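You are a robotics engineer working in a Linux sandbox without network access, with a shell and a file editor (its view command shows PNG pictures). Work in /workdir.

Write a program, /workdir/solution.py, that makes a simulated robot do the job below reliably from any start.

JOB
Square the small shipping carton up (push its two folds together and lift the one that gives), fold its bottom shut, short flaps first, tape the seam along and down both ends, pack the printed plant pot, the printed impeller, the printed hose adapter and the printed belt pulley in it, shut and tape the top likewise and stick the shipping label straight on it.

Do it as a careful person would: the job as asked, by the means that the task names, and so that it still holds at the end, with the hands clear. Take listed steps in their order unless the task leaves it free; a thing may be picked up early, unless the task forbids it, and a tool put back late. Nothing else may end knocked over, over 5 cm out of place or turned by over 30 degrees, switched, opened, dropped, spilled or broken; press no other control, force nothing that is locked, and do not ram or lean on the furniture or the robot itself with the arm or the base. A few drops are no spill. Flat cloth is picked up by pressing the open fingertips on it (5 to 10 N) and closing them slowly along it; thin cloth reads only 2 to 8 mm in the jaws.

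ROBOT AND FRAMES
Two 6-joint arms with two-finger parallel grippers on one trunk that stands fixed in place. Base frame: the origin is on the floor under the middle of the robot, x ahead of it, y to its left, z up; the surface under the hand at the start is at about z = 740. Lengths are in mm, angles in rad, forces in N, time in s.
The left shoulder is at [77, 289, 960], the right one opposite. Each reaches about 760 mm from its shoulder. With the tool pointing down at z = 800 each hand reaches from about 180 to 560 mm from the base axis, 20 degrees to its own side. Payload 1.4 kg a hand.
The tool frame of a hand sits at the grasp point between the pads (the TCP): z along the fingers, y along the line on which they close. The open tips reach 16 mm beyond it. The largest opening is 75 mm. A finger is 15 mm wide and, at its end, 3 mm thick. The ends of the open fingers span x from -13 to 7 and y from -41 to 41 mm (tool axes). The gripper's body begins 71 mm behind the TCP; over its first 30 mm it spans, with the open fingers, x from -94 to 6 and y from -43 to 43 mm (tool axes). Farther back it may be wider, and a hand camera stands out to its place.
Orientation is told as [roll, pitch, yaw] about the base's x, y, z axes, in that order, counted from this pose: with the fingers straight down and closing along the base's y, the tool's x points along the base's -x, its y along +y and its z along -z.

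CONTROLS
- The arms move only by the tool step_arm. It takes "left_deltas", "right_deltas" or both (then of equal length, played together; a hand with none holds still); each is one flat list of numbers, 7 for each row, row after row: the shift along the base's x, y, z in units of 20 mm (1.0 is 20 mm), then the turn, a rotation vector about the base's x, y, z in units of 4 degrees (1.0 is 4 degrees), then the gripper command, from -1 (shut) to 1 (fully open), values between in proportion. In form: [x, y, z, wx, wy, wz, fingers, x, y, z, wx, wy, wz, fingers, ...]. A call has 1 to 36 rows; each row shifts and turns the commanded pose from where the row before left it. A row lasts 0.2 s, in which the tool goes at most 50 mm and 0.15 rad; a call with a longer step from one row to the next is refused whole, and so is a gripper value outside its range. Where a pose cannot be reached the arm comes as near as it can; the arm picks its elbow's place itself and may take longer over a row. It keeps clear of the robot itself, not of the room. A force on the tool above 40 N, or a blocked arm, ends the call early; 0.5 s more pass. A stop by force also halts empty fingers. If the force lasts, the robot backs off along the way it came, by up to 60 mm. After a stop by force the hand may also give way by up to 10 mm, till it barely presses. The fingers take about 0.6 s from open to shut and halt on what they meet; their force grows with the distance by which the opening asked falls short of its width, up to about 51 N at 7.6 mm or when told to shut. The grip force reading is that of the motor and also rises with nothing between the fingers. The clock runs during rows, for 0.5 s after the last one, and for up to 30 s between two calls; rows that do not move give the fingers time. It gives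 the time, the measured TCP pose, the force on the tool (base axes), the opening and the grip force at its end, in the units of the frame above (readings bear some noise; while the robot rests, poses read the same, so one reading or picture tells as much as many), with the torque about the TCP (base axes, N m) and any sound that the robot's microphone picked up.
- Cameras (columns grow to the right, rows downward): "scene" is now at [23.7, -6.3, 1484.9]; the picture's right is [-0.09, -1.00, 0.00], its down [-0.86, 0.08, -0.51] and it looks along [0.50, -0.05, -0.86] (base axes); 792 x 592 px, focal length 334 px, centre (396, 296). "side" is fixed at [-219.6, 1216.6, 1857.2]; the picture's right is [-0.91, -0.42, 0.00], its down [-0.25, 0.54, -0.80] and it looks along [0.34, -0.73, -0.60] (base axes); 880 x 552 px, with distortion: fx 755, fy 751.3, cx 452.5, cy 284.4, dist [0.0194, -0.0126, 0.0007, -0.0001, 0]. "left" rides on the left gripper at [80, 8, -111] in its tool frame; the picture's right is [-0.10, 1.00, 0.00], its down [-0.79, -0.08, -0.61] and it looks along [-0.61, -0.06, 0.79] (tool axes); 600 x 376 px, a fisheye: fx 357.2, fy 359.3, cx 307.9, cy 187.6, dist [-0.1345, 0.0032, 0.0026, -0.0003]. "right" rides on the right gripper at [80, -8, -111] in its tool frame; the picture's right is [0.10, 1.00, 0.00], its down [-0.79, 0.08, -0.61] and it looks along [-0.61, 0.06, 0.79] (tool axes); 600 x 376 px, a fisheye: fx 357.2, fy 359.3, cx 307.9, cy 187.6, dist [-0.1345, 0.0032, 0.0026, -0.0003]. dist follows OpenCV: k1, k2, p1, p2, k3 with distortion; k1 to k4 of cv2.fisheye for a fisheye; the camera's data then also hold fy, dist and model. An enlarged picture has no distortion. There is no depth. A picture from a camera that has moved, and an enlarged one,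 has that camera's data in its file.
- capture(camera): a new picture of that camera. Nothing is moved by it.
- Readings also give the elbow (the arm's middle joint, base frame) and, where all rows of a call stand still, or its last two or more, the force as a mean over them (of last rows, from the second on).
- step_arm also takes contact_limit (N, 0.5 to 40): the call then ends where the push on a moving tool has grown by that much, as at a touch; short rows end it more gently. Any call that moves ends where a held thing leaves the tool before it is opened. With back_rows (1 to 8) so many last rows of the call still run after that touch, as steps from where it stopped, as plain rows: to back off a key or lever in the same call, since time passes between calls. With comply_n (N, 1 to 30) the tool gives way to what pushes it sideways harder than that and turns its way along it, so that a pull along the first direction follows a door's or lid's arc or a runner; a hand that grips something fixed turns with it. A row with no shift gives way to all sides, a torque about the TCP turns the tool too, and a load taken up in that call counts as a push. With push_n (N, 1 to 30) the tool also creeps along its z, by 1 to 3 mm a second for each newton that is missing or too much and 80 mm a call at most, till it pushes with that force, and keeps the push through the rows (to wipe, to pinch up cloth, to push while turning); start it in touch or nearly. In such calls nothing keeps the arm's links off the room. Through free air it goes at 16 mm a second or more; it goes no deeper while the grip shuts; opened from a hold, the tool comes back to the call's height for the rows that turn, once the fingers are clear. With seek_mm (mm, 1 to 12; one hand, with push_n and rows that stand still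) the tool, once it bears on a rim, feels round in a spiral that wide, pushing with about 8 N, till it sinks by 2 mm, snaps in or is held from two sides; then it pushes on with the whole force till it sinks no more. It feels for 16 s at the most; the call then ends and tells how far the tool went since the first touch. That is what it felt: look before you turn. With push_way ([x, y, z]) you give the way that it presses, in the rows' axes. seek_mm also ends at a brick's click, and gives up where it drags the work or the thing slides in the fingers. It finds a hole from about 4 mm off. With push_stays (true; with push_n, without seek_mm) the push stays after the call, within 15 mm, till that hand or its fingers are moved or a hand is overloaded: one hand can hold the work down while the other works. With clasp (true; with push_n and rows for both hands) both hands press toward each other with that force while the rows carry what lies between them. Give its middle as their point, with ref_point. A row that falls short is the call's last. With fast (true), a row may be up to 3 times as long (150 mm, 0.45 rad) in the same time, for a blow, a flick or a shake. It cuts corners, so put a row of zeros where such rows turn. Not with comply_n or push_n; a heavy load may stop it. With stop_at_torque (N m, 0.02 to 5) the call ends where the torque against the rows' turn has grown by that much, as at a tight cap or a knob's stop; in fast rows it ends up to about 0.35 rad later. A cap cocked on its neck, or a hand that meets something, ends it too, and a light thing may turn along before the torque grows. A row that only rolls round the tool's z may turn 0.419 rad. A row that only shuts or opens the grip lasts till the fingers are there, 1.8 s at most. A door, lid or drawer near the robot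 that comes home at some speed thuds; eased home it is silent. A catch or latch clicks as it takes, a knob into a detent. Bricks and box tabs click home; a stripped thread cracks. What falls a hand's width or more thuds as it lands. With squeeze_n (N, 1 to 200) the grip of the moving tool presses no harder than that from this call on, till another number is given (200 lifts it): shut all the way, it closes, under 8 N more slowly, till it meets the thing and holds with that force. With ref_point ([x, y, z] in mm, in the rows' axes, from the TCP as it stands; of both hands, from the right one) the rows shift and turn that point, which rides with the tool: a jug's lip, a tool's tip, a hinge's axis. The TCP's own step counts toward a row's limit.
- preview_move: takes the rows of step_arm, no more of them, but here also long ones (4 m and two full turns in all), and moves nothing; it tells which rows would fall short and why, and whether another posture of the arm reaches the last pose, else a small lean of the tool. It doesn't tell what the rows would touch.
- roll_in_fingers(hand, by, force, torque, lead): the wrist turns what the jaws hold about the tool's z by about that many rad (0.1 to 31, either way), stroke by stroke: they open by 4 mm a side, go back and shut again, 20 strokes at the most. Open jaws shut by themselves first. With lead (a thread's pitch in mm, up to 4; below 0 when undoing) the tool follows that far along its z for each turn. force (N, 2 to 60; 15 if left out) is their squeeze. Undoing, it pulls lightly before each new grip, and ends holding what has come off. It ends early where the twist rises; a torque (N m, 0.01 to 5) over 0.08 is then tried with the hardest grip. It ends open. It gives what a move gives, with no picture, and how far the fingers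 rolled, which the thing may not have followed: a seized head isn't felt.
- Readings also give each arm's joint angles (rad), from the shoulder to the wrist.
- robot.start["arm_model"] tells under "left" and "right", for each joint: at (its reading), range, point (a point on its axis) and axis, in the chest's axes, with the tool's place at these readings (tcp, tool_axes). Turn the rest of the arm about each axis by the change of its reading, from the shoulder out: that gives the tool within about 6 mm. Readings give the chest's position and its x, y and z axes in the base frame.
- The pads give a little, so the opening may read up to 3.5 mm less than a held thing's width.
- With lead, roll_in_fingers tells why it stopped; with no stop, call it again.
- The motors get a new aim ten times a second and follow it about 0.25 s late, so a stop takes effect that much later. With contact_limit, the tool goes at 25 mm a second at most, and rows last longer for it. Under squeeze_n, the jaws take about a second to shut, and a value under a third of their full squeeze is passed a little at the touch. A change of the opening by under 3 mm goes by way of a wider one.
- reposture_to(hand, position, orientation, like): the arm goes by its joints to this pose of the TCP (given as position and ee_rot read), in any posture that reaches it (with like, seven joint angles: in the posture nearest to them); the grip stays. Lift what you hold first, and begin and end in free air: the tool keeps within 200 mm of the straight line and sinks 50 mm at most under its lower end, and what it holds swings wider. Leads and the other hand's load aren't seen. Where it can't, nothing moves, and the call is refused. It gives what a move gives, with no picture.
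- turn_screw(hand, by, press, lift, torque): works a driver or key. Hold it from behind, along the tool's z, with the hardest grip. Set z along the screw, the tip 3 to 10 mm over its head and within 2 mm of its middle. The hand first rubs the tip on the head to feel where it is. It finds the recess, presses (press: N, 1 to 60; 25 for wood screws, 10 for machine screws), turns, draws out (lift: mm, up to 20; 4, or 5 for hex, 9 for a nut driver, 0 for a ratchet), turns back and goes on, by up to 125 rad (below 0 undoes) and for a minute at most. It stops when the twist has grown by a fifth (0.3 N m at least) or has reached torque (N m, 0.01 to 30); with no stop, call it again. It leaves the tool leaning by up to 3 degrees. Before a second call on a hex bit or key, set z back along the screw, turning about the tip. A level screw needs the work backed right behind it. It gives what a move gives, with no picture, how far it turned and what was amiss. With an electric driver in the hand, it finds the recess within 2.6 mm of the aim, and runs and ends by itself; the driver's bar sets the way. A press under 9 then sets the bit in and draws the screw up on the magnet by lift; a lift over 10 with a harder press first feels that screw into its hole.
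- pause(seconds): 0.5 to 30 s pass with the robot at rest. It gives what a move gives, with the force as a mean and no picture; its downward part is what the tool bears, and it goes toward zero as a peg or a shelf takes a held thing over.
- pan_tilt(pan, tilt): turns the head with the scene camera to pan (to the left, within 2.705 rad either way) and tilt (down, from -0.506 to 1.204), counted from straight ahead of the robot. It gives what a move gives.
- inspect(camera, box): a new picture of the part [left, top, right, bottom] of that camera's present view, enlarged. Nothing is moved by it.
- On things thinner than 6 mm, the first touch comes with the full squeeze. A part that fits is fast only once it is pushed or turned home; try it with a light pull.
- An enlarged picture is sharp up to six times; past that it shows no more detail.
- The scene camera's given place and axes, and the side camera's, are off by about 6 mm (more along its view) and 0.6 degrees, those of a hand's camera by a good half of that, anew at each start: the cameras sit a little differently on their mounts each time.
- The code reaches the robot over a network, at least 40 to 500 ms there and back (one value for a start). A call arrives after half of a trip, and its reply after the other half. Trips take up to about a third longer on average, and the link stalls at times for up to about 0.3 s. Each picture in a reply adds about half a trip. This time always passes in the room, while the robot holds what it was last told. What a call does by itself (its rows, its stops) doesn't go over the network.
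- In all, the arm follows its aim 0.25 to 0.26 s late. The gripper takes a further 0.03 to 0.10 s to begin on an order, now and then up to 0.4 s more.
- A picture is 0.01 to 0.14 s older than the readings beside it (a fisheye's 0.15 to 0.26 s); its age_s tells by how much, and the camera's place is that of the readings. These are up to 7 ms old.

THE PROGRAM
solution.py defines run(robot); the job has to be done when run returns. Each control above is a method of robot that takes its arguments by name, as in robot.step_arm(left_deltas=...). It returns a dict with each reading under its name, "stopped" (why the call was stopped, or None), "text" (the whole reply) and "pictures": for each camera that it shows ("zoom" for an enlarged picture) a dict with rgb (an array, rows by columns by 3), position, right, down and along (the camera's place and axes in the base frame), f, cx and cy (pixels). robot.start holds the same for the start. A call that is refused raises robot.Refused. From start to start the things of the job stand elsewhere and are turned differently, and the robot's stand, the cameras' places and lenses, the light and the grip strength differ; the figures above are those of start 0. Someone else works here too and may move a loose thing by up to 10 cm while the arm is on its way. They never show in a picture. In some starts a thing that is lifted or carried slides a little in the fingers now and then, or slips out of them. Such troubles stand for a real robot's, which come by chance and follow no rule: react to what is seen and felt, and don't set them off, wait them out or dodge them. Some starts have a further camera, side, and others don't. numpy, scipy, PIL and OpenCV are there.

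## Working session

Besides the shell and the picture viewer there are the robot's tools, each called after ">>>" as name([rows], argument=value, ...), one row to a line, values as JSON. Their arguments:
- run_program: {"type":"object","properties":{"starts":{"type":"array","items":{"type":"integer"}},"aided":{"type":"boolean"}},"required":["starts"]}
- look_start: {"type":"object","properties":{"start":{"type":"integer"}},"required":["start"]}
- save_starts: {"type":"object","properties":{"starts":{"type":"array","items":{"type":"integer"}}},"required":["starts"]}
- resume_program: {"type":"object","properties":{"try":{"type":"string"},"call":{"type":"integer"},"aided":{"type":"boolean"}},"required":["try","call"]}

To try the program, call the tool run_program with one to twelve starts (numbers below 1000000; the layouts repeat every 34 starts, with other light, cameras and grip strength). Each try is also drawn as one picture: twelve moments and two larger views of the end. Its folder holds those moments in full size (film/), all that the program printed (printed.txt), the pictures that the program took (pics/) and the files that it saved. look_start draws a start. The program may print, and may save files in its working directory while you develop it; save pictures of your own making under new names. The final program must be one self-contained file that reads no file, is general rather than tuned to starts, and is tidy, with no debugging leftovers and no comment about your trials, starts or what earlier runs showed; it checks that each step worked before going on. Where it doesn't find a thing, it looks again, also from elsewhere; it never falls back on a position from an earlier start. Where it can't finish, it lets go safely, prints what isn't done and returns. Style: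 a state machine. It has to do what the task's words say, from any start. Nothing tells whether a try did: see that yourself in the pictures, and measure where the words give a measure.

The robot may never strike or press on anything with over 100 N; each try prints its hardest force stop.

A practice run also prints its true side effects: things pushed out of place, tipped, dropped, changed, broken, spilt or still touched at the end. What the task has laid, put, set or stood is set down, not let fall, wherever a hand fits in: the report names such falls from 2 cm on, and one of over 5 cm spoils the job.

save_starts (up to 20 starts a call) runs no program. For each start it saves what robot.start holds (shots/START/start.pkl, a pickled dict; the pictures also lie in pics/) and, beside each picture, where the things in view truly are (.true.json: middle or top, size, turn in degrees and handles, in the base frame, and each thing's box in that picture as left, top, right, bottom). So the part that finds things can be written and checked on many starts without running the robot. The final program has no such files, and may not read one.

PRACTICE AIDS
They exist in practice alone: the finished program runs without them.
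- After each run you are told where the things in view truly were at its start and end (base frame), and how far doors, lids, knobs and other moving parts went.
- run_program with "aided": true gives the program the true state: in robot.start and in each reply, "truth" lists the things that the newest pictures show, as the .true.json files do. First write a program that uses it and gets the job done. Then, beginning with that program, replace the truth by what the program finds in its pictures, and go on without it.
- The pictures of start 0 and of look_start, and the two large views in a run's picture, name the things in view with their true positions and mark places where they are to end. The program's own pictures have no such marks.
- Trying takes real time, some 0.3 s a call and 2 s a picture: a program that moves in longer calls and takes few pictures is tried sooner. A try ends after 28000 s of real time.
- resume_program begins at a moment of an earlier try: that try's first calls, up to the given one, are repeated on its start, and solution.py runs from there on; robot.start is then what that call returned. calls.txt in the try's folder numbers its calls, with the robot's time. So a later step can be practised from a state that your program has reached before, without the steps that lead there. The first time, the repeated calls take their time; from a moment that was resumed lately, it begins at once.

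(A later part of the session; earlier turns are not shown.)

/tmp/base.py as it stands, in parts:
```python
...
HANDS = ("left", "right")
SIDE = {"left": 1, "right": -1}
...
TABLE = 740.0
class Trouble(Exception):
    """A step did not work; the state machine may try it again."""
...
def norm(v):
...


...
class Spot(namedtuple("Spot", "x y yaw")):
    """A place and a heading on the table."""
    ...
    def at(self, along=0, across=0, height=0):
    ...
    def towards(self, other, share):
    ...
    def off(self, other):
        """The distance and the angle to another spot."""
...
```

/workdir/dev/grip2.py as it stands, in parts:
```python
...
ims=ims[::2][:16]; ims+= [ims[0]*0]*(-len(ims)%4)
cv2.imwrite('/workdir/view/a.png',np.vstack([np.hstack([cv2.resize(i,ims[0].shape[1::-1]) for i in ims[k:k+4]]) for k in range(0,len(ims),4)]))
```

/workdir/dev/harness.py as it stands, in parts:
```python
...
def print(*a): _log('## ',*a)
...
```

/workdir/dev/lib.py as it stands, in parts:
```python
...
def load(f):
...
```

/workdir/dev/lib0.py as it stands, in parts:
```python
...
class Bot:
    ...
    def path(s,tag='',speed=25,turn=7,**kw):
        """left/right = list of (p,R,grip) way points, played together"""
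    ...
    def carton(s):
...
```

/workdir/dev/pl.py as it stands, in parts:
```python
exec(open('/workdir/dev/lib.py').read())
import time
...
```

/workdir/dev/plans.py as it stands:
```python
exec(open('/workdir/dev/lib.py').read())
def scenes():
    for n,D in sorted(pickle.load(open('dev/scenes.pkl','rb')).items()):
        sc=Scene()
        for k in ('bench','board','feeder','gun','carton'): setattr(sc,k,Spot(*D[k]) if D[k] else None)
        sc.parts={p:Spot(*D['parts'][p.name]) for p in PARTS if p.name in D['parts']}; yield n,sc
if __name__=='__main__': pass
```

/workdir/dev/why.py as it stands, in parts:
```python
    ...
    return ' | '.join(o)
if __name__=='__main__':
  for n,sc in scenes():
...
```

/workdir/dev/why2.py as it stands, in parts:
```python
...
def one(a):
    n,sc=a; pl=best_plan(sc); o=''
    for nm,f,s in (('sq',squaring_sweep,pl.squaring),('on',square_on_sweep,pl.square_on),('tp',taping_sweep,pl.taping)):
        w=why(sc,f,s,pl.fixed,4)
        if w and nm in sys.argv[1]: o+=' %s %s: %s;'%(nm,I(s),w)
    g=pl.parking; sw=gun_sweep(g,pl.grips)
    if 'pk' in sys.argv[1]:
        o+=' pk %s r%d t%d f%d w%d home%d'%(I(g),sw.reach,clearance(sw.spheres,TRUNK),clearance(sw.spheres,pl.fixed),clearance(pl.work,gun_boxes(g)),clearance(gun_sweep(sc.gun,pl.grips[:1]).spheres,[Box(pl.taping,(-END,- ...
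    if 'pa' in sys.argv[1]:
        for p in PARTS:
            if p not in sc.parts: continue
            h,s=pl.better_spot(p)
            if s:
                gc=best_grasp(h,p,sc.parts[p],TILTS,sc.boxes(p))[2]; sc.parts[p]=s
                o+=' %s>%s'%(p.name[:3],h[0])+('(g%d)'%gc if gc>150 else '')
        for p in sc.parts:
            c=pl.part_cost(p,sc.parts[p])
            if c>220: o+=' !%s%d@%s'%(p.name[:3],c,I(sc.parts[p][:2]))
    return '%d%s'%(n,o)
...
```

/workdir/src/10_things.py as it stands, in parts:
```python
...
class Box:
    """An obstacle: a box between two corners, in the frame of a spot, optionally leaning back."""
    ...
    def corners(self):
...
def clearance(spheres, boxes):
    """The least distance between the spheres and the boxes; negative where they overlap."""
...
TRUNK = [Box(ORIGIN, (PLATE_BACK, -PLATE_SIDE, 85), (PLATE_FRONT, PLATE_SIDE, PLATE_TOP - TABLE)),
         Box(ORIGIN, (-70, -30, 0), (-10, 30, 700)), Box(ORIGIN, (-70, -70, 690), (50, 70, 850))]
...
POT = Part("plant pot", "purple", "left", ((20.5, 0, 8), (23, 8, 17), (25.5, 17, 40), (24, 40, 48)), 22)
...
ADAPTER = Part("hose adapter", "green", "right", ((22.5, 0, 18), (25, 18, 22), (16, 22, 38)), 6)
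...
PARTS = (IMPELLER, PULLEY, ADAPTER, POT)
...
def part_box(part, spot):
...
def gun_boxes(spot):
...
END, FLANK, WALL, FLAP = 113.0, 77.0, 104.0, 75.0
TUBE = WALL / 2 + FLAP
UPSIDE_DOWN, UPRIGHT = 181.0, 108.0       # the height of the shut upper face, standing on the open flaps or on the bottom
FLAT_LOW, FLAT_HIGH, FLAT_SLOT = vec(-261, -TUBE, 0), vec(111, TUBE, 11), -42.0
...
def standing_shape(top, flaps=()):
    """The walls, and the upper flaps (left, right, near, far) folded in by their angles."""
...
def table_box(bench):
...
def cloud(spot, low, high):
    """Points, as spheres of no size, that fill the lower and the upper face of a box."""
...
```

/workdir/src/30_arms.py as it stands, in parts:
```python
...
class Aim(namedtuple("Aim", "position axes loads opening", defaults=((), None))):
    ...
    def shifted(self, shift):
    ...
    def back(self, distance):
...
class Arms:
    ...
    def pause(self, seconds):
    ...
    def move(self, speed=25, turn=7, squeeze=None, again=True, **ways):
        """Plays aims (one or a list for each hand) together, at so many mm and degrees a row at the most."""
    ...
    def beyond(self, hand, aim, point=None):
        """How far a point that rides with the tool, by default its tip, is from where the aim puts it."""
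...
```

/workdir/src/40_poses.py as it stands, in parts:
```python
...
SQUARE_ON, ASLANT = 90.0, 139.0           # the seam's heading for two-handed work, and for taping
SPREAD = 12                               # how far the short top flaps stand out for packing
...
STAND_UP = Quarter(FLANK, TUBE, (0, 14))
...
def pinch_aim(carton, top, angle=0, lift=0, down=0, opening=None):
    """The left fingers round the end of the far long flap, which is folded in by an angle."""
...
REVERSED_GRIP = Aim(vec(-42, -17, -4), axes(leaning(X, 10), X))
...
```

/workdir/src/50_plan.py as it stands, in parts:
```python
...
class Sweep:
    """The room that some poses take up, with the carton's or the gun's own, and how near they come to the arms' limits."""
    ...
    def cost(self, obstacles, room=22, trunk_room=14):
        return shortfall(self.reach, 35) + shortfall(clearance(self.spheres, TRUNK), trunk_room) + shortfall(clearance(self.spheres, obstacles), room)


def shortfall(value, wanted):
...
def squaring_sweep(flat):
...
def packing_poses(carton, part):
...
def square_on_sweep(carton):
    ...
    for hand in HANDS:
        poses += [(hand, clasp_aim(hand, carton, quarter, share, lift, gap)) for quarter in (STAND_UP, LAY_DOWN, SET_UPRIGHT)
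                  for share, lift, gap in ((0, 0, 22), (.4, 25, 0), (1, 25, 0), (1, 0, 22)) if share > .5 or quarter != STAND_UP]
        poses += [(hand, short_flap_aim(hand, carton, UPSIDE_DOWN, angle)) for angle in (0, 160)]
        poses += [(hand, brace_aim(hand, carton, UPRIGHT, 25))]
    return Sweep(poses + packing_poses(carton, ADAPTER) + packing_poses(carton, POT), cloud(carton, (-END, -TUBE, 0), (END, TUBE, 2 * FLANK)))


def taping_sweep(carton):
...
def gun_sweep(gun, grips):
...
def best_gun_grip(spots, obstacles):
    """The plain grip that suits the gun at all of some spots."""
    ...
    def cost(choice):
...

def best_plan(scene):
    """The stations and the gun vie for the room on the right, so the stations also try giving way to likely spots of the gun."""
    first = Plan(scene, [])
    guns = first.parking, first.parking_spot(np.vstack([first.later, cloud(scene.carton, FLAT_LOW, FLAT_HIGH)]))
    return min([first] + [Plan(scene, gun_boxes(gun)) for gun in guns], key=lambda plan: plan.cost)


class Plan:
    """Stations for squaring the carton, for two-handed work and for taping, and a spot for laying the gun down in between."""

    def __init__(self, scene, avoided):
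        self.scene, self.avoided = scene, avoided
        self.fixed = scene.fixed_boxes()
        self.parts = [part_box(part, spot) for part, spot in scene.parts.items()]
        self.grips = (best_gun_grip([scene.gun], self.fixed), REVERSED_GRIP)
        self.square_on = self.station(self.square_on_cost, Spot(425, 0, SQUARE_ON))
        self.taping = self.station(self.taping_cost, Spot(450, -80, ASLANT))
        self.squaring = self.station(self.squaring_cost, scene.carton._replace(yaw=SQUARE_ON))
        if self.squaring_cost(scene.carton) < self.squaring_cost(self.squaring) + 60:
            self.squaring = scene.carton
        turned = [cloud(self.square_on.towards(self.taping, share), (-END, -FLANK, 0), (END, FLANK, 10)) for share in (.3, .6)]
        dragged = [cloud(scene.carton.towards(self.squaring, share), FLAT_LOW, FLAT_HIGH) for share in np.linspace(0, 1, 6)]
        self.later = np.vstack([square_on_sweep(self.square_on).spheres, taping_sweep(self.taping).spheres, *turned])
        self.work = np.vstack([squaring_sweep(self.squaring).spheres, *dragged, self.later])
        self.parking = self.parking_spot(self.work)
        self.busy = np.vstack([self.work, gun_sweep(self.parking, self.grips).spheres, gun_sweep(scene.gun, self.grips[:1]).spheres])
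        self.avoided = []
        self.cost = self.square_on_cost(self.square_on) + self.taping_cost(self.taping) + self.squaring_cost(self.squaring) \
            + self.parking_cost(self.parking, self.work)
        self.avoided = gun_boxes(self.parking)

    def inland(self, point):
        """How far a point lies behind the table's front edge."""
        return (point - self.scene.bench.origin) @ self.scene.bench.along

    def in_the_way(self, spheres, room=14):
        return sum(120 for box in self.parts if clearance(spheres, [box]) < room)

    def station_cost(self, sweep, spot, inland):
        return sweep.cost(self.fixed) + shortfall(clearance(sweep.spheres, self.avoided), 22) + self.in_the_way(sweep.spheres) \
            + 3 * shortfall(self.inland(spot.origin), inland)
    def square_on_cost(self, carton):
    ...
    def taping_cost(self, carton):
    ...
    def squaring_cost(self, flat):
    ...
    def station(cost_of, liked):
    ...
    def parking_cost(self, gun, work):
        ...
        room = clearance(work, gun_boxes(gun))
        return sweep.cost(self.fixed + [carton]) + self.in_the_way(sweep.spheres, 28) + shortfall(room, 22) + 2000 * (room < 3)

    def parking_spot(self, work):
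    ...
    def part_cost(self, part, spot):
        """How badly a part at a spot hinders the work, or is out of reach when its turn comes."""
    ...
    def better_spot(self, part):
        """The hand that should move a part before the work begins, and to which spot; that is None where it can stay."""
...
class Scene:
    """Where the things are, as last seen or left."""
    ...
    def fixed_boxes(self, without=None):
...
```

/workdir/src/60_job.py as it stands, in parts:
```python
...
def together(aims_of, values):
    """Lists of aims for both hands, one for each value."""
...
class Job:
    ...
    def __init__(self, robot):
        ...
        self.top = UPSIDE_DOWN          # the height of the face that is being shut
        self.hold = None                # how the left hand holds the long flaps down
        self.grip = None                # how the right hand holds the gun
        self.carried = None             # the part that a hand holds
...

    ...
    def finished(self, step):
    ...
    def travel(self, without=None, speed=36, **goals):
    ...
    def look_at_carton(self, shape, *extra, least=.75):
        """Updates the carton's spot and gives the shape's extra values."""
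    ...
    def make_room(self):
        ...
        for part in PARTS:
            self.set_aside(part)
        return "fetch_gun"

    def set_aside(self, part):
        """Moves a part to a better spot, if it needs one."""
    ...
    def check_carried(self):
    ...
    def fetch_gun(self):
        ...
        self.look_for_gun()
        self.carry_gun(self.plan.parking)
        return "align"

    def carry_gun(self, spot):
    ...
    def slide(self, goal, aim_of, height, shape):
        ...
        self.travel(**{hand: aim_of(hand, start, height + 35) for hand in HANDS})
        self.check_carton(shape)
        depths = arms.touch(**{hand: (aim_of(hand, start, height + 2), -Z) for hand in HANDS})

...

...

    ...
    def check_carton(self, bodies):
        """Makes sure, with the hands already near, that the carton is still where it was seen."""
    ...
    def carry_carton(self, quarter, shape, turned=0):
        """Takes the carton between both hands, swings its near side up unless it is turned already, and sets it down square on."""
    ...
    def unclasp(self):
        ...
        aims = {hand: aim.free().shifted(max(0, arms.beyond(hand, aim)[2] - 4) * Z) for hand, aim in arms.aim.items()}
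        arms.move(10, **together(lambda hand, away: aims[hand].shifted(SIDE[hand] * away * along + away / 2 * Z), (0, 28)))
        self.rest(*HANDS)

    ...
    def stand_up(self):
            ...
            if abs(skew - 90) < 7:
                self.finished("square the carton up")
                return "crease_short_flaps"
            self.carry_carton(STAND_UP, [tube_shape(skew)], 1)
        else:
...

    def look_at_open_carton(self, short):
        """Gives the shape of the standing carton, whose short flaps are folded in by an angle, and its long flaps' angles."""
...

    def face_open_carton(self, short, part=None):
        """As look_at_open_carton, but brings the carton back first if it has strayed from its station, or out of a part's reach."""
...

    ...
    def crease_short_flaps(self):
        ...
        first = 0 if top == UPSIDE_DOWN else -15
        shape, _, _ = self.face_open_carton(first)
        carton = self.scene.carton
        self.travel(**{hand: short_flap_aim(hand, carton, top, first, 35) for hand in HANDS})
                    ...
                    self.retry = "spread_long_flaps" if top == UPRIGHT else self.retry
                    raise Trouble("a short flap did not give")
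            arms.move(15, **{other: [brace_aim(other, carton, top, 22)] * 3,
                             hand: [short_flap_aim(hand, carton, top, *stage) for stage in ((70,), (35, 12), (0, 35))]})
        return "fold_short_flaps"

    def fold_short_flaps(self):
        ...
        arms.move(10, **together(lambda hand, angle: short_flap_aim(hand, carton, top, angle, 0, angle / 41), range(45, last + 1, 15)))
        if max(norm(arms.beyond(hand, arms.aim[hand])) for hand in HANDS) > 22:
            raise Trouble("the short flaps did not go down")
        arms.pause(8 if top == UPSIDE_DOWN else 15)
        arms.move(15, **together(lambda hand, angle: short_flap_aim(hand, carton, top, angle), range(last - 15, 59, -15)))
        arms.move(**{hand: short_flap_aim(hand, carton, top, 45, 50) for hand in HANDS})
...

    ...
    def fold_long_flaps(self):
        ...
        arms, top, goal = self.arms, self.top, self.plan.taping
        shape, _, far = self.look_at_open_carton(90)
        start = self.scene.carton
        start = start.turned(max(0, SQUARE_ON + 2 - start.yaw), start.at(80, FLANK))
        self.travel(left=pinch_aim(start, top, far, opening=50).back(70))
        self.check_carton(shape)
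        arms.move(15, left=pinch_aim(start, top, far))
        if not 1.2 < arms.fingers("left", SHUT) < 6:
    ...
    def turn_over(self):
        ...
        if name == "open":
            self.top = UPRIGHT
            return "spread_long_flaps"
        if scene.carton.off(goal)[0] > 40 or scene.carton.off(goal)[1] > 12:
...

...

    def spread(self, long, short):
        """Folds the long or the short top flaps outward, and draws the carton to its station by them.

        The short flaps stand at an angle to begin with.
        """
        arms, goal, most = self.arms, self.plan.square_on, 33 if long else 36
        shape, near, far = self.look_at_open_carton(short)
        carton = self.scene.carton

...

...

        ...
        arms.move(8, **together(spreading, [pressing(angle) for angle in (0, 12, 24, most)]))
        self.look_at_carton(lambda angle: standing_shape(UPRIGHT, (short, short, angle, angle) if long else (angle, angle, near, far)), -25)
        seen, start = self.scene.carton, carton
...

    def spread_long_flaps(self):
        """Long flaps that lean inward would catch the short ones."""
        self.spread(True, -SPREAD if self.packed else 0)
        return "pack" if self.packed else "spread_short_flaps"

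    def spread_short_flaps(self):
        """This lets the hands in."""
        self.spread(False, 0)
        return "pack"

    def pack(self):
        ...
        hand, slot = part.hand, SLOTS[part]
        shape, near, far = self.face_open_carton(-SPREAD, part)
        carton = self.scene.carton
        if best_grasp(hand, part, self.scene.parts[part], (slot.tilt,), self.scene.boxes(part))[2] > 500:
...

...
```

```bash
cd /workdir && cat > /tmp/e.py <<'E'
import sys; sys.path.insert(0,'/workdir/dev'); from ed import *
sub('50_plan','''        return shortfall(self.reach, 35) + shortfall(clearance(self.spheres, TRUNK), trunk_room) + shortfall(clearance(self.spheres, obstacles), room)
''','''        free = clearance(self.spheres, obstacles)
        return shortfall(self.reach, 35) + shortfall(clearance(self.spheres, TRUNK), trunk_room) + shortfall(free, room) + 6 * shortfall(free, room / 3)
''')
sub('50_plan','''((0, 0, 22), (.4, 25, 0), (1, 25, 0), (1, 0, 22)) if share > .5 or quarter != STAND_UP]
''','''((0, 0, 22), (.4, 25, 0), (1, 25, 0), (1, -3, 0), (1, 18, 24)) if share > .5 or quarter != STAND_UP]
''')
sub('60_job','''aims[hand].shifted(SIDE[hand] * away * along + away / 2 * Z), (0, 28)))''','''aims[hand].shifted(away * (SIDE[hand] * along + .9 * Z)), (0, 24)))''')
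# the short flaps' angles are kept track of
sub('60_job','''        self.hold = None                # how the left hand holds the long flaps down
''','''        self.short = dict.fromkeys(HANDS, 0)            # about how far its short flaps are folded in
        self.hold = None                # how the left hand holds the long flaps down
''')
fn('60_job','look_at_open_carton','''    def open_shape(self, near, far):
        return standing_shape(self.top, (self.short["left"], self.short["right"], near, far))

    def look_at_open_carton(self):
        """Gives the angles of the standing carton's long flaps."""
        return self.look_at_carton(self.open_shape, 0, 0)
''')
fn('60_job','face_open_carton','''    def face_open_carton(self, part=None):
        """As look_at_open_carton, but brings the carton back first if it has strayed from its station, or out of a part's reach."""
        long = self.look_at_open_carton()
        start, goal = self.scene.carton, self.plan.square_on
        distance, angle = start.off(goal)
        if distance < 42 and angle < 14 and (not part or distance < 12 or Sweep(packing_poses(start, part)).reach > 6):
            return long
        if self.top == UPRIGHT:
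            self.spread(True)
        else:
            self.carry_carton(STAND_UP, self.open_shape(*long), 1)
            self.unclasp()
        return self.look_at_open_carton()
''')
sub('60_job','''        shape, _, _ = self.face_open_carton(first)
''','''        shape = self.open_shape(*self.face_open_carton())
''')
sub('60_job','''                    raise Trouble("a short flap did not give")
''','''                    raise Trouble("a short flap did not give")
            self.short[hand] = max(self.short[hand], 45)
''')
sub('60_job','''        if max(norm(arms.beyond(hand, arms.aim[hand])) for hand in HANDS) > 22:
            raise Trouble("the short flaps did not go down")
        arms.pause(8 if top == UPSIDE_DOWN else 15)
''','''        self.short = dict.fromkeys(HANDS, 90)
        lacking = max(norm(arms.beyond(hand, arms.aim[hand])) for hand in HANDS)
        if lacking > (22 if top == UPSIDE_DOWN else 44):
            raise Trouble("the short flaps did not go down")
        arms.pause(8 if top == UPSIDE_DOWN else 15 if lacking < 24 else 30)         # a flap that a part holds up needs longer
''')
sub('60_job','''        shape, _, far = self.look_at_open_carton(90)
        start = self.scene.carton
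''','''        near, far = self.look_at_open_carton()
        start = self.scene.carton
''')
sub('60_job','''        self.travel(left=pinch_aim(start, top, far, opening=50).back(70))
        self.check_carton(shape)
''','''        self.travel(left=pinch_aim(start, top, far, opening=50).back(70))
        self.check_carton(self.open_shape(near, far))
''')
sub('60_job','self.look_at_open_carton(90)','self.look_at_open_carton()')
sub('60_job','''            self.top = UPRIGHT
''','''            self.top, self.short = UPRIGHT, dict.fromkeys(HANDS, 0)
''')
sub('60_job','''    def spread(self, long, short):
        """Folds the long or the short top flaps outward, and draws the carton to its station by them.

        The short flaps stand at an angle to begin with.
        """
        arms, goal, most = self.arms, self.plan.square_on, 33 if long else 36
        shape, near, far = self.look_at_open_carton(short)
''','''    def spread(self, long):
        """Folds the long or the short top flaps outward, and draws the carton to its station by them."""
        arms, goal, most = self.arms, self.plan.square_on, 33 if long else 36
        near, far = self.look_at_open_carton()
''')
sub('60_job','''        self.check_carton(shape)
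        arms.move(12, **together(spreading, [(0, 18)]))''','''        self.check_carton(self.open_shape(near, far))
        arms.move(12, **together(spreading, [(0, 18)]))''')
sub('60_job','''lambda angle: standing_shape(UPRIGHT, (short, short, angle, angle) if long else (angle, angle, near, far)), -25)''',
'''lambda angle: self.open_shape(angle, angle) if long else standing_shape(UPRIGHT, (angle, angle, near, far)), -25)''')
sub('60_job','self.spread(True, -SPREAD if self.packed else 0)','self.spread(True)')
sub('60_job','''        self.spread(False, 0)
''','''        self.spread(False)
        self.short = dict.fromkeys(HANDS, -SPREAD)
''')
sub('60_job','''        shape, near, far = self.face_open_carton(-SPREAD, part)
''','''        near, far = self.face_open_carton(part)
''')
sub('60_job','''        self.check_carton(shape)
        self.check_carried()''','''        self.check_carton(self.open_shape(near, far))
        self.check_carried()''')
E
python3 /tmp/e.py; ./mk none; python3 dev/pl.py 119 118_start22 118_start2/ 118_start10;  grep -n "shape" src/60_job.py | sed -n 1,80p | cut -c1-170
```

```text
13:27:52
118_start10 sq 476,20 r86 f37 g13 on 432,-20 r29 f19 g12 tp 446,-80 r41 f80 g28 pk 587,-360,52 r29 f20 6.5s
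118_start22 sq 514,30 r51 f22 g16 on 438,-10 r25 f83 g10 tp 476,-60 r35 f85 g123 pk 407,-384,-78 r71 f21 6.1s
119_start11 sq 446,-50 r54 f20 g28 on 416,-50 r17 f0 g25 tp 446,-80 r41 f72 g98 pk 485,-483,-123 r39 f27 7.5s
119_start12 sq 484,60 r66 f18 g15 on 438,-20 r25 f16 g17 tp 476,-40 r45 f42 g56 pk 530,-372,-107 r17 f9 6.2s
119_start14 sq 484,-40 r80 f18 g14 on 430,-40 r16 f2 g22 tp 476,-60 r35 f95 g98 pk 509,-474,-115 r28 f18 6.3s
119_start18 sq 468,30 r76 f23 g21 on 416,-30 r25 f17 g22 tp 446,-80 r41 f79 g41 pk 530,-405,-107 r33 f27 6.3s
119_start19 sq 462,70 r61 f21 g33 on 416,-30 r25 f20 g21 tp 446,-80 r41 f61 g30 pk 542,-393,-100 r36 f28 6.2s
119_start20 sq 446,-40 r57 f27 g25 on 416,0 r36 f23 g51 tp 446,-80 r41 f69 g104 pk 440,-495,-130 r34 f29 7.1s
119_start21 sq 446,-50 r54 f19 g24 on 394,30 r6 f5 g74 tp 446,-80 r41 f69 g97 pk 473,-483,-123 r48 f27 7.2s
119_start23 sq 484,90 r52 f17 g15 on 438,-20 r25 f28 g18 tp 484,-30 r41 f48 g23 pk 596,-291,60 r25 f11 5.5s
119_start24 sq 518,58 r51 f17 g22 on 438,-10 r25 f49 g20 tp 476,-60 r35 f83 g67 pk 530,-405,-107 r33 f24 6.0s
119_start25 sq 446,-130 r43 f16 g21 on 394,0 r27 f9 g102 tp 416,-110 r39 f18 g122 pk 461,-552,-130 r33 f22 7.0s
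119_start3/ sq 490,-10 r86 f25 g18 on 438,-10 r25 f19 g29 tp 476,-60 r35 f69 g76 pk 563,-417,45 r29 f24 5.6s
119_start9/ sq 446,-100 r47 f20 g15 on 410,-80 r1 f6 g27 tp 446,-80 r41 f24 g111 pk 473,-507,-130 r33 f17 6.5s
190:    def look_at_carton(self, shape, *extra, least=.75):
191:        """Updates the carton's spot and gives the shape's extra values."""
193:        spot, values, quality = fit_carton(view, self.scene.carton, shape, extra)
195:            spot, values, quality = max((spot, values, quality), fit_carton(view, self.scene.carton, shape, extra, 100), key=lambda fit: fit[2])
356:    def slide(self, goal, aim_of, height, shape):
360:        self.check_carton(shape)
448:        fits = [fit_carton(view, self.scene.carton, lambda angle: [lying_shape(angle)], [skew], 50) for skew in (10, 50, 90)]
465:    def clasp(self, quarter, share, shape, spots):
473:        self.check_carton(shape)
483:    def carry_carton(self, quarter, shape, turned=0):
487:        gap = self.clasp(quarter, turned, shape, starts)
506:        return self.look_at_carton(lambda angle: [tube_shape(angle)], 90)[0]
525:            self.carry_carton(STAND_UP, [tube_shape(skew)], 1)
530:            self.carry_carton(STAND_UP, [lying_shape(skew)])
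536:    def open_shape(self, near, far):
537:        return standing_shape(self.top, (self.short["left"], self.short["right"], near, far))
541:        return self.look_at_carton(self.open_shape, 0, 0)
553:            self.carry_carton(STAND_UP, self.open_shape(*long), 1)
563:        shape = self.open_shape(*self.face_open_carton())
566:        self.check_carton(shape)
608:        self.check_carton(self.open_shape(near, far))
668:        far, = self.look_at_carton(lambda angle: standing_shape(self.top, (90, 90, 70, angle)), 60)
673:            self.slide(self.plan.taping, slide_aim, self.top, standing_shape(self.top))
681:        self.look_at_carton(lambda: standing_shape(self.top))
779:        scene.carton_size, shape = (low, high), [corners(low, high)]
780:        self.look_at_carton(lambda: shape)
785:            self.slide(goal, slide_aim, high[2], shape)
787:            self.carry_carton(quarter, shape)
806:        self.check_carton(self.open_shape(near, far))
809:        self.look_at_carton(lambda angle: self.open_shape(angle, angle) if long else standing_shape(UPRIGHT, (angle, angle, near, far)), -25)
846:        self.check_carton(self.open_shape(near, far))
904:        self.check_carton(standing_shape(UPRIGHT))
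931:        self.look_at_carton(lambda: standing_shape(UPRIGHT), least=.6)
```

```bash
cd /workdir && cat > /tmp/e.py <<'E'
import sys; sys.path.insert(0,'/workdir/dev'); from ed import *
sub('50_plan','''        free = clearance(self.spheres, obstacles)
        return shortfall(self.reach, 35) + shortfall(clearance(self.spheres, TRUNK), trunk_room) + shortfall(free, room) + 6 * shortfall(free, room / 3)
''','''        return shortfall(self.reach, 35) + shortfall(clearance(self.spheres, TRUNK), trunk_room) + shortfall(clearance(self.spheres, obstacles), room)
''')
sub('50_plan','''        return sweep.cost(self.fixed + [carton]) + self.in_the_way(sweep.spheres, 28) + shortfall(room, 22) + 2000 * (room < 3)
''','''        hard = min(room, clearance(sweep.spheres, self.fixed), sweep.reach / 2)
        return sweep.cost(self.fixed + [carton]) + self.in_the_way(sweep.spheres, 28) + shortfall(room, 22) + 30 * shortfall(hard, 8)
''')
sub('50_plan','''    return Sweep(poses + packing_poses(carton, ADAPTER) + packing_poses(carton, POT), cloud(''','''    nudged = Spot(*carton.at(-8, 8)[:2], carton.yaw)
    return Sweep(poses + packing_poses(carton, ADAPTER) + packing_poses(nudged, POT), cloud(''')
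E
python3 /tmp/e.py; ./mk none; python3 dev/pl.py 119 118_start22 118_start2/ 118_start10; python3 dev/why2.py on 11 21 9 14 | cut -c1-250
```

```text
13:28:56
118_start10 sq 476,20 r86 f37 g13 on 432,-20 r29 f19 g12 tp 446,-80 r41 f80 g28 pk 587,-360,52 r29 f20 6.5s
118_start22 sq 514,30 r51 f22 g16 on 438,-10 r25 f83 g10 tp 476,-60 r35 f85 g123 pk 407,-384,-78 r71 f21 6.3s
119_start11 sq 446,-50 r54 f20 g24 on 424,-30 r27 f-2 g24 tp 446,-80 r41 f72 g97 pk 473,-483,-123 r48 f27 7.4s
119_start12 sq 484,60 r66 f18 g15 on 438,-20 r25 f16 g17 tp 476,-60 r35 f34 g40 pk 530,-372,-107 r17 f9 5.8s
119_start14 sq 484,-40 r80 f18 g14 on 446,-20 r20 f-4 g21 tp 476,-60 r35 f95 g98 pk 509,-474,-115 r28 f18 7.1s
119_start18 sq 468,30 r76 f23 g21 on 416,-30 r25 f17 g22 tp 446,-80 r41 f79 g41 pk 530,-405,-107 r33 f27 7.0s
119_start19 sq 462,70 r61 f21 g33 on 416,-30 r25 f20 g21 tp 446,-80 r41 f61 g30 pk 542,-393,-100 r36 f28 6.8s
119_start20 sq 446,-40 r57 f27 g25 on 416,0 r36 f23 g51 tp 446,-80 r41 f69 g104 pk 440,-495,-130 r34 f29 8.0s
119_start21 sq 446,-50 r54 f19 g24 on 424,-30 r27 f-3 g24 tp 446,-80 r41 f69 g97 pk 473,-483,-123 r48 f27 8.2s
119_start23 sq 484,100 r47 f10 g18 on 438,-20 r25 f28 g24 tp 476,-20 r47 f52 g19 pk 599,-282,60 r24 f15 6.1s
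119_start24 sq 518,58 r51 f17 g22 on 438,-10 r25 f49 g20 tp 476,-60 r35 f83 g67 pk 530,-405,-107 r33 f24 6.9s
119_start25 sq 446,-130 r43 f16 g21 on 394,0 r27 f9 g102 tp 416,-110 r39 f18 g122 pk 461,-552,-130 r33 f22 8.0s
119_start3/ sq 490,-10 r86 f25 g18 on 438,-10 r25 f19 g29 tp 476,-60 r35 f69 g76 pk 563,-417,45 r29 f24 6.9s
119_start9/ sq 446,-100 r47 f20 g12 on 408,-80 r2 f8 g18 tp 446,-80 r41 f24 g108 pk 452,-507,-130 r37 f17 7.8s
9 on 408,-70,90: 12l r6 t65 b9:32 | 16l r44 t64 b9:1 | 22r r9 t63 b2:137;
11 on 424,-30,90: 15l r62 t60 b9:-1 | 16l r84 t61 b9:-1;
14
21 on 424,-30,90: 15l r62 t60 b9:-2 | 16l r84 t61 b9:0;
```

```bash
cd /workdir && cat > /tmp/e.py <<'E'
import sys; sys.path.insert(0,'/workdir/dev'); from ed import *
sub('50_plan','''        return shortfall(self.reach, 35) + shortfall(clearance(self.spheres, TRUNK), trunk_room) + shortfall(clearance(self.spheres, obstacles), room)
''','''        return shortfall(self.reach, 35) + 6 * shortfall(self.reach, 12) \\
            + shortfall(clearance(self.spheres, TRUNK), trunk_room) + shortfall(clearance(self.spheres, obstacles), room)
''')
sub('50_plan','''        hard = min(room, clearance(sweep.spheres, self.fixed), sweep.reach / 2)
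        return sweep.cost(self.fixed + [carton]) + self.in_the_way(sweep.spheres, 28) + shortfall(room, 22) + 30 * shortfall(hard, 8)
''','''        tightest = min(room, clearance(sweep.spheres, self.fixed))
        return sweep.cost(self.fixed + [carton]) + self.in_the_way(sweep.spheres, 28) + shortfall(room, 22) + 30 * shortfall(tightest, 8)
''')
E
python3 /tmp/e.py; ./mk none; python3 dev/why2.py sq,on,tp,pk,pa | cut -c1-330
```

```text
13:30:21
0 on 424,-30,90: 15l r62 t60 b9:-1 | 16l r84 t61 b9:0; pk 473,-507,-130 r33 t55 f17 w18 home109 imp>l
1 on 416,-50,90: 12l r17 t65 b8:0; pk 248,-393,-100 r69 t23 f29 w33 home86 imp>l(g536) bel>r hos>r
2 on 424,-30,90: 15l r62 t60 b8:-1 | 16l r84 t61 b9:0; pk 281,-384,-93 r90 t54 f28 w27 home79 bel>r hos>r
3 pk 563,-417,45 r29 t58 f16 w18 home156 imp>l hos>r
5 pk 575,-474,38 r21 t52 f28 w16 home214 imp>l hos>r
6 sq 424,100,90: 0l r101 t-10 b9:246 | cloud b7:-4 | cloud b8:-5 | cloud b9:-3; on 416,-30,90: 15l r61 t61 b9:-1 | cloud b7:0; tp 402,-130,139: 2l r103 t2 b7:214 | 8r r65 t-3 b2:134; pk 350,-462,-130 r36 t72 f12 w22 home53 hos>r
7 sq 500,-170,90: cloud b7:-4; on 432,-90,90: 4l r6 t68 b4:225 | 5l r6 t65 b4:209 | 9l r1 t67 b4:221 | 10l r1 t64 b4:209 | 14l r5 t63 b4:197 | 15l r5 t60 b4:185 | 20r r-5 t61 b7:134 | 21r r8 t58 b7:122 | 22r r-18 t58 b7:116 | 32r r7 t53 b7:93 | 39l r7 t63 b9:293 | 40l r-12 t45 b9:249 | 41l r-11 t43 b9:261; tp 490,-120,139: 11l r
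8 on 400,-10,90: 15l r79 t62 b9:0; pk 473,-507,-130 r33 t55 f15 w23 home119 hos>r
9 on 408,-70,90: 12l r6 t65 b9:32 | 16l r44 t64 b9:1 | 22r r9 t63 b2:137; pk 473,-507,-130 r33 t55 f17 w22 home80 hos>r(g220)
10 pk 587,-360,53 r30 t54 f24 w12 home131 hos>r
11 on 424,-30,90: 15l r62 t60 b9:-1 | 16l r84 t61 b9:-1; pk 497,-471,-123 r29 t54 f22 w22 home101 hos>r
12 pk 542,-372,-100 r28 t55 f11 w17 home90 hos>r !hos1031@390,-295
13 pk 497,-519,-115 r34 t56 f26 w20 home181 imp>r(g282) hos>r pla>l
14 pk 518,-450,-107 r39 t57 f26 w18 home155 hos>r
15 pk 338,-372,-85 r112 t80 f31 w22 home80 bel>r hos>r pla>l
16 pk 554,-393,-93 r39 t56 f21 w20 home95 imp>l hos>r pla>l
17 pk 371,-372,-70 r50 t80 f30 w23 home85 imp>l(g258) bel>r hos>r pla>l
18 pk 281,-360,-85 r80 t43 f32 w25 home72 bel>r hos>r(g422) pla>l
19 pk 281,-360,-92 r86 t54 f43 w22 home109 bel>r hos>r
20 pk 440,-495,-130 r34 t61 f31 w21 home125 imp>l
21 on 424,-30,90: 15l r62 t60 b9:-2 | 16l r84 t61 b9:0; pk 461,-507,-130 r35 t57 f19 w12 home95 imp>l hos>r pla>l
22 pk 383,-384,-85 r72 t77 f24 w16 home131 imp>l hos>r pla>l
23 pk 587,-291,60 r32 t55 f19 w15 home72 hos>r
24 pk 338,-372,-77 r81 t80 f31 w31 home141 bel>r hos>r pla>l
25 sq 438,-110,90: 0l r99 t3 b9:273; pk 428,-552,-137 r35 t58 f23 w28 home141 imp>l hos>r pla>l
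26 pk 596,-429,-77 r33 t55 f37 w20 home147 imp>l hos>r
27 pk 518,-405,-107 r45 t57 f23 w22 home84 imp>l hos>r pla>l
28 on 424,-30,90: 15l r62 t60 b8:-1; pk 383,-495,-130 r45 t69 f29 w32 home111 hos>r
29 pk 485,-450,-115 r44 t60 f28 w29 home137 imp>l
30 pk 338,-384,-85 r102 t80 f27 w24 home91 bel>r hos>r pla>l
31 pk 530,-372,-107 r17 t54 f13 w17 home64 hos>r !hos345@426,-399
32 pk 518,-417,-107 r37 t57 f18 w11 home122 hos>r
33 pk 506,-429,-115 r33 t56 f22 w17 home116 imp>l
```

```bash
cd /workdir && cat > /tmp/t.py <<'E'
exec(open('/workdir/dev/lib.py').read())
import matplotlib; matplotlib.use('Agg'); import matplotlib.pyplot as plt
E
python3 /tmp/t.py 2>&1 | tail -1; cat > dev/top.py <<'E'
# top.py run_start : top view of the plan
exec(open('/workdir/dev/lib.py').read())
def scene_of(d):
    d=pickle.load(open('/workdir/runs/%s/scene.pkl'%d,'rb')); sc=Scene()
    for k in ('bench','board','feeder','gun','carton'): setattr(sc,k,d[k] and Spot(*d[k]))
    sc.parts={p:Spot(*d['parts'][p.name]) for p in PARTS}; return sc
def top(sc,f):
    pl=best_plan(sc); im=np.full((700,1250,3),255,np.uint8); px=lambda p:(int(600-p[1]),int(850-p[0]))
    for S,c in ((pl.busy,(200,200,255)),(pl.work,(200,230,200))):
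        for s in S:
            if s[2]-s[3]<TABLE+55: cv2.circle(im,px(s),max(2,int(s[3])),c,-1)
    def box(b,c): cv2.polylines(im,[cv2.convexHull(np.array([px(p) for p in b.corners()]))],True,c,1)
    for b in pl.fixed+[table_box(sc.bench)]: box(b,(0,0,0))
    for b in gun_boxes(pl.parking): box(b,(0,0,255))
    for b in gun_boxes(sc.gun): box(b,(255,0,255))
    for p in PARTS:
        cv2.circle(im,px(sc.parts[p]),25,(150,150,150),1); h,s=pl.better_spot(p)
        if s: sc.parts[p]=s
    for p in PARTS:
        cv2.circle(im,px(sc.parts[p]),25,(255,0,0),2); cv2.putText(im,'%s %d/%d'%(p.name[:3],pl.part_cost(p,sc.parts[p]),clearance(pl.busy,[part_box(p,sc.parts[p])])),px(sc.parts[p]),0,.5,(255,0,0),1)
    cv2.imwrite(f,im); return pl
if __name__=='__main__': top(scene_of(sys.argv[1]),'/workdir/view/a.png')
E
python3 dev/top.py 119_start12
```

```text
ModuleNotFoundError: No module named 'matplotlib'
```

View /workdir/view/a.png

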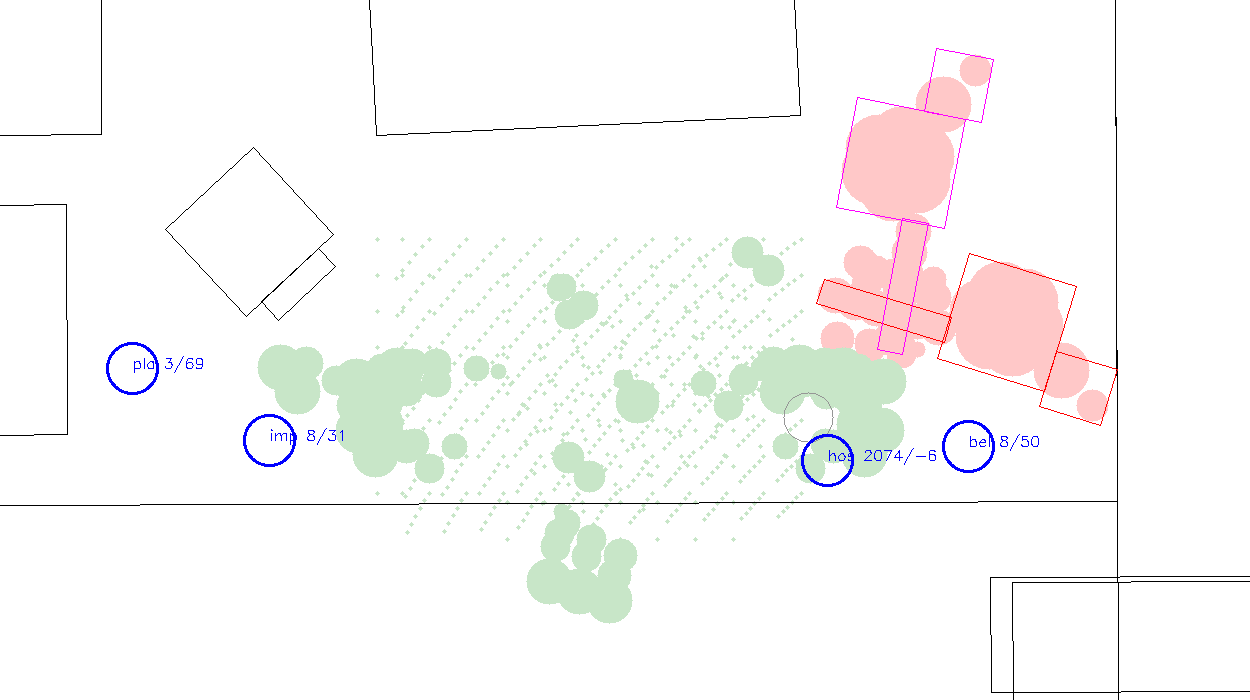

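```bash
cd /workdir && cat > /tmp/t.py <<'E'
exec(open('/workdir/dev/plans.py').read().split("if __name__")[0])
from multiprocessing import Pool
I=lambda v:','.join('%d'%x for x in v)
def one(i):
    n,sc=S[i]; e=best_plan(sc); p=Plan(sc,gun_boxes(sc.gun)); home=gun_boxes(sc.gun)
    p.avoided=home; c1=p.square_on_cost(p.square_on)+p.squaring_cost(p.squaring)
    pk=p.parking_spot(p.later); p.avoided=[]; c=c1+p.taping_cost(p.taping)+p.parking_cost(pk,p.later)
    dr=min(clearance(cloud(sc.carton.towards(p.squaring,s),FLAT_LOW,FLAT_HIGH),home) for s in (0,.3,.6,1))
    tube=Box(p.square_on,(-END,-FLANK,0),(END,FLANK,2*TUBE))
    return '%d early %d late %d  sq %s g%d on g%d drag %d pk %s fetch-tube %d'%(n,e.cost,c,I(p.squaring),clearance(squaring_sweep(p.squaring).spheres,home),clearance(square_on_sweep(p.square_on).spheres,home),dr,I(pk),clearance(gun_sweep(sc.gun,p.grips[:1]).spheres,[tube]))
S=list(scenes())
with Pool(2) as p: print('\n'.join(p.map(one,range(len(S)))))
E
python3 /tmp/t.py
```

```text
0 early 768 late 1404  sq 430,0,90 g20 on g19 drag 38 pk 371,-495,-130 fetch-tube 178
1 early 1136 late 2109  sq 506,0,90 g0 on g13 drag 0 pk 509,-417,-115 fetch-tube 122
2 early 968 late 1845  sq 424,20,90 g10 on g16 drag 10 pk 542,-393,-100 fetch-tube 120
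3 early 648 late 583  sq 522,-10,90 g35 on g51 drag 44 pk 554,-438,-93 fetch-tube 213
5 early 817 late 539  sq 492,-90,90 g28 on g96 drag 47 pk 575,-426,-85 fetch-tube 229
6 early 3093 late 3473  sq 424,100,90 g46 on g9 drag 110 pk 326,-450,-130 fetch-tube 174
7 early 35815 late 35390  sq 500,-170,90 g69 on g124 drag 30 pk 236,-564,-137 fetch-tube 261
8 early 609 late 800  sq 438,-10,90 g26 on g34 drag 26 pk 395,-495,-130 fetch-tube 194
9 early 1523 late 2667  sq 446,-170,90 g-11 on g10 drag -11 pk 326,-507,-137 fetch-tube 182
10 early 386 late 286  sq 454,-10,90 g28 on g43 drag 28 pk 518,-417,-107 fetch-tube 191
11 early 784 late 1067  sq 446,0,90 g18 on g17 drag 18 pk 518,-429,-107 fetch-tube 161
12 early 943 late 674  sq 484,60,90 g16 on g15 drag 49 pk 587,-291,60 fetch-tube 118
13 early 354 late 352  sq 470,-70,90 g23 on g103 drag 53 pk 473,-519,-115 fetch-tube 245
14 early 743 late 730  sq 454,-10,90 g48 on g33 drag 76 pk 554,-426,-93 fetch-tube 185
15 early 698 late 710  sq 446,20,90 g12 on g16 drag 12 pk 542,-393,-100 fetch-tube 140
16 early 658 late 577  sq 462,30,90 g22 on g22 drag 22 pk 554,-393,-93 fetch-tube 136
17 early 603 late 370  sq 446,30,90 g22 on g30 drag -11 pk 506,-405,-107 fetch-tube 175
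18 early 705 late 637  sq 468,40,90 g13 on g28 drag -6 pk 497,-393,-108 fetch-tube 168
19 early 208 late 209  sq 462,70,90 g44 on g23 drag 83 pk 542,-393,-100 fetch-tube 169
20 early 247 late 280  sq 446,-30,90 g16 on g26 drag 9 pk 416,-474,-115 fetch-tube 207
21 early 976 late 1546  sq 438,-10,90 g15 on g5 drag 15 pk 518,-450,-107 fetch-tube 160
22 early 485 late 485  sq 506,30,90 g42 on g40 drag 60 pk 383,-384,-85 fetch-tube 183
23 early 478 late 668  sq 484,90,90 g17 on g6 drag 17 pk 530,-372,-100 fetch-tube 111
24 early 482 late 360  sq 492,0,90 g27 on g46 drag 34 pk 518,-405,-107 fetch-tube 212
25 early 778 late 894  sq 446,-60,90 g22 on g48 drag 17 pk 371,-552,-137 fetch-tube 222
26 early 559 late 548  sq 498,-10,90 g31 on g44 drag 41 pk 575,-438,-85 fetch-tube 201
27 early 480 late 480  sq 500,80,90 g41 on g30 drag 63 pk 518,-405,-107 fetch-tube 174
28 early 1022 late 1474  sq 454,60,90 g52 on g20 drag 125 pk 383,-495,-130 fetch-tube 211
29 early 279 late 377  sq 446,0,90 g48 on g46 drag 48 pk 440,-450,-115 fetch-tube 219
30 early 376 late 402  sq 470,30,90 g25 on g16 drag 25 pk 554,-393,-93 fetch-tube 151
31 early 774 late 790  sq 498,100,90 g42 on g10 drag 46 pk 587,-282,60 fetch-tube 120
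32 early 609 late 523  sq 522,40,90 g23 on g22 drag 23 pk 518,-417,-107 fetch-tube 160
33 early 556 late 407  sq 454,0,90 g23 on g26 drag 23 pk 542,-405,-100 fetch-tube 155
```

```bash
cd /workdir && cat > /tmp/e.py <<'E'
import sys; sys.path.insert(0,'/workdir/dev'); from ed import *
s=open('/workdir/src/50_plan.py').read()
a=s.index('def best_plan'); b=s.index("    def inland(self, point):")
s=s[:a]+'''def best_plan(scene):
    """The stations and the gun vie for the room on the right, so the stations also try giving way to likely spots of the gun."""
    first = Plan(scene, None)
    guns = first.parking, first.parking_spot(np.vstack([first.later, cloud(scene.carton, FLAT_LOW, FLAT_HIGH)])), scene.gun
    return min([first] + [Plan(scene, gun) for gun in guns], key=Plan.cost)


class Plan:
    """Stations for squaring the carton, for two-handed work and for taping, and a spot for laying the gun down in between.

    The stations keep clear of a spot of the gun. If that is where it lies, it stays there till the carton is squared.
    """

    def __init__(self, scene, gun):
        self.scene, self.gun_stays = scene, gun == scene.gun
        self.avoided = gun_boxes(gun) if gun else []
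        self.fixed = scene.fixed_boxes()
        self.parts = [part_box(part, spot) for part, spot in scene.parts.items()]
        self.grips = (best_gun_grip([scene.gun], self.fixed), REVERSED_GRIP)
        self.square_on = self.station(self.square_on_cost, Spot(425, 0, SQUARE_ON))
        self.taping = self.station(self.taping_cost, Spot(450, -80, ASLANT))
        self.squaring = self.station(self.squaring_cost, scene.carton._replace(yaw=SQUARE_ON))
        if self.squaring_cost(scene.carton) < self.squaring_cost(self.squaring) + 60:
            self.squaring = scene.carton
        turned = [cloud(self.square_on.towards(self.taping, share), (-END, -FLANK, 0), (END, FLANK, 10)) for share in (.3, .6)]
        dragged = [cloud(scene.carton.towards(self.squaring, share), FLAT_LOW, FLAT_HIGH) for share in np.linspace(0, 1, 6)]
        self.later = np.vstack([square_on_sweep(self.square_on).spheres, taping_sweep(self.taping).spheres, *turned])
        self.work = np.vstack([squaring_sweep(self.squaring).spheres, *dragged, self.later])
        self.parking = self.parking_spot(self.later if self.gun_stays else self.work)
        self.avoided = gun_boxes(scene.gun if self.gun_stays else self.parking)
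        self.busy = np.vstack([self.work, gun_sweep(self.parking, self.grips).spheres, gun_sweep(scene.gun, self.grips[:1]).spheres])

    def cost(self):
        """This takes in what the parts will cost once room has been made."""
        found = dict(self.scene.parts)
        for part in PARTS:
            self.scene.parts[part] = self.better_spot(part)[1] or found[part]
        cost = sum(self.part_cost(part, spot) for part, spot in self.scene.parts.items())
        self.scene.parts = found
        cost += self.square_on_cost(self.square_on) + self.taping_cost(self.taping) + self.squaring_cost(self.squaring)
        if self.gun_stays:
            return cost + self.parking_cost(self.parking, self.later) + 30 * shortfall(clearance(self.work, self.avoided), 10) + 200
        return cost + self.parking_cost(self.parking, self.work)

'''+s[b:]
open('/workdir/src/50_plan.py','w').write(s)
sub('60_job','''            self.set_aside(part)
        return "fetch_gun"
''','''            self.set_aside(part)
        return "align" if self.plan.gun_stays else "fetch_gun"
''')
sub('60_job','''        self.carry_gun(self.plan.parking)
        return "align"
''','''        self.carry_gun(self.plan.parking)
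        return "crease_short_flaps" if self.plan.gun_stays else "align"
''')
sub('60_job','''                self.finished("square the carton up")
                return "crease_short_flaps"
''','''                self.finished("square the carton up")
                return "fetch_gun" if self.plan.gun_stays else "crease_short_flaps"
''')
E
python3 /tmp/e.py; ./mk none; sed -i "s/o+=' pk %s r%d/o+=' LATE'*pl.gun_stays+' pk %s r%d/" dev/why2.py; time python3 dev/why2.py sq,on,tp,pk,pa | cut -c1-250; python3 dev/pl.py 119_start12 119_start23
```

```text
13:37:25
0 on 424,-30,90: 15l r62 t60 b9:-1 | 16l r84 t61 b9:0; pk 473,-507,-130 r33 t55 f17 w18 home109 imp>l
1 on 416,-50,90: 12l r17 t65 b8:0; pk 248,-393,-100 r69 t23 f29 w33 home86 imp>l(g536) bel>r hos>r
2 on 424,-30,90: 15l r62 t60 b8:-1 | 16l r84 t61 b9:0; pk 281,-384,-93 r90 t54 f28 w27 home79 bel>r hos>r
3 pk 563,-417,45 r29 t58 f16 w18 home156 imp>l hos>r
5 LATE pk 575,-426,-85 r37 t56 f82 w-11 home214 imp>l hos>r
6 sq 424,100,90: 0l r101 t-10 b9:246 | cloud b7:-4 | cloud b8:-5 | cloud b9:-3; on 416,-30,90: 15l r61 t61 b9:-1 | cloud b7:0; tp 402,-130,139: 2l r103 t2 b7:214 | 8r r65 t-3 b2:134; pk 350,-462,-130 r36 t72 f12 w22 home53 hos>r
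7 sq 500,-170,90: cloud b7:-4; on 432,-90,90: 4l r6 t68 b4:225 | 5l r6 t65 b4:209 | 9l r1 t67 b4:221 | 10l r1 t64 b4:209 | 14l r5 t63 b4:197 | 15l r5 t60 b4:185 | 20r r-5 t61 b7:134 | 21r r8 t58 b7:122 | 22r r-18 t58 b7:116 | 32r r7 t53 b7:93 | 39l r
8 on 400,-10,90: 15l r79 t62 b9:0; pk 473,-507,-130 r33 t55 f15 w23 home119 hos>r
9 on 408,-70,90: 12l r6 t65 b9:32 | 16l r44 t64 b9:1 | 22r r9 t63 b2:137; pk 473,-507,-130 r33 t55 f17 w22 home80 hos>r(g220)
10 pk 587,-360,53 r30 t54 f24 w12 home131 hos>r
11 on 424,-30,90: 15l r62 t60 b9:-1 | 16l r84 t61 b9:-1; pk 497,-471,-123 r29 t54 f22 w22 home101 hos>r
12 LATE pk 587,-291,60 r32 t55 f16 w-7 home72 hos>r
13 pk 497,-519,-115 r34 t56 f26 w20 home181 imp>r(g282) hos>r pla>l
14 pk 554,-438,-93 r37 t56 f21 w23 home155 hos>r
15 pk 338,-372,-85 r112 t80 f31 w22 home80 bel>r hos>r pla>l
16 pk 554,-393,-93 r39 t56 f21 w20 home95 imp>l hos>r pla>l
17 pk 371,-372,-70 r50 t80 f30 w23 home85 imp>l(g258) bel>r hos>r pla>l
18 pk 281,-360,-85 r80 t43 f32 w25 home72 bel>r hos>r(g422) pla>l
19 pk 542,-393,-100 r36 t55 f23 w21 home109 pla>l
20 pk 440,-495,-130 r34 t61 f31 w21 home125 imp>l
21 sq 438,-60,90: 0l r148 t3 b9:295; on 424,-30,90: 15l r62 t60 b9:-2 | 16l r84 t61 b9:0; pk 485,-483,-123 r39 t56 f28 w22 home95 imp>l hos>r pla>l
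22 pk 383,-384,-85 r72 t77 f24 w16 home131 imp>l hos>r pla>l
23 pk 587,-291,60 r32 t55 f19 w15 home72 hos>r
24 pk 338,-372,-77 r81 t80 f31 w31 home141 bel>r hos>r pla>l
25 sq 438,-80,90: 0l r128 t3 b9:256; pk 416,-552,-137 r38 t60 f23 w38 home141 imp>l hos>r pla>l
26 pk 596,-429,-77 r33 t55 f37 w20 home147 imp>l hos>r
27 pk 518,-405,-107 r45 t57 f23 w22 home84 imp>l hos>r pla>l
28 on 424,-30,90: 15l r62 t60 b8:-1; pk 383,-495,-130 r45 t69 f29 w32 home111 hos>r
29 pk 485,-450,-115 r44 t60 f28 w29 home137 imp>l
30 pk 338,-384,-85 r102 t80 f27 w24 home91 bel>r hos>r pla>l
31 LATE pk 587,-282,60 r28 t55 f11 w8 home71 hos>r
32 LATE pk 518,-417,-107 r37 t57 f18 w-2 home122 hos>r
33 pk 506,-429,-115 r33 t56 f22 w17 home116 imp>l
119_start12 sq 484,60 r66 f18 g15 on 438,-20 r25 f16 g17 tp 476,-60 r35 f34 g40 pk 530,-372,-107 r17 f9 9.6s
119_start23 sq 484,100 r47 f10 g18 on 438,-20 r25 f28 g24 tp 476,-20 r47 f52 g19 pk 599,-282,60 r24 f15 9.7s
real	4m3.119s
user	7m34.338s
sys	0m2.987s
```

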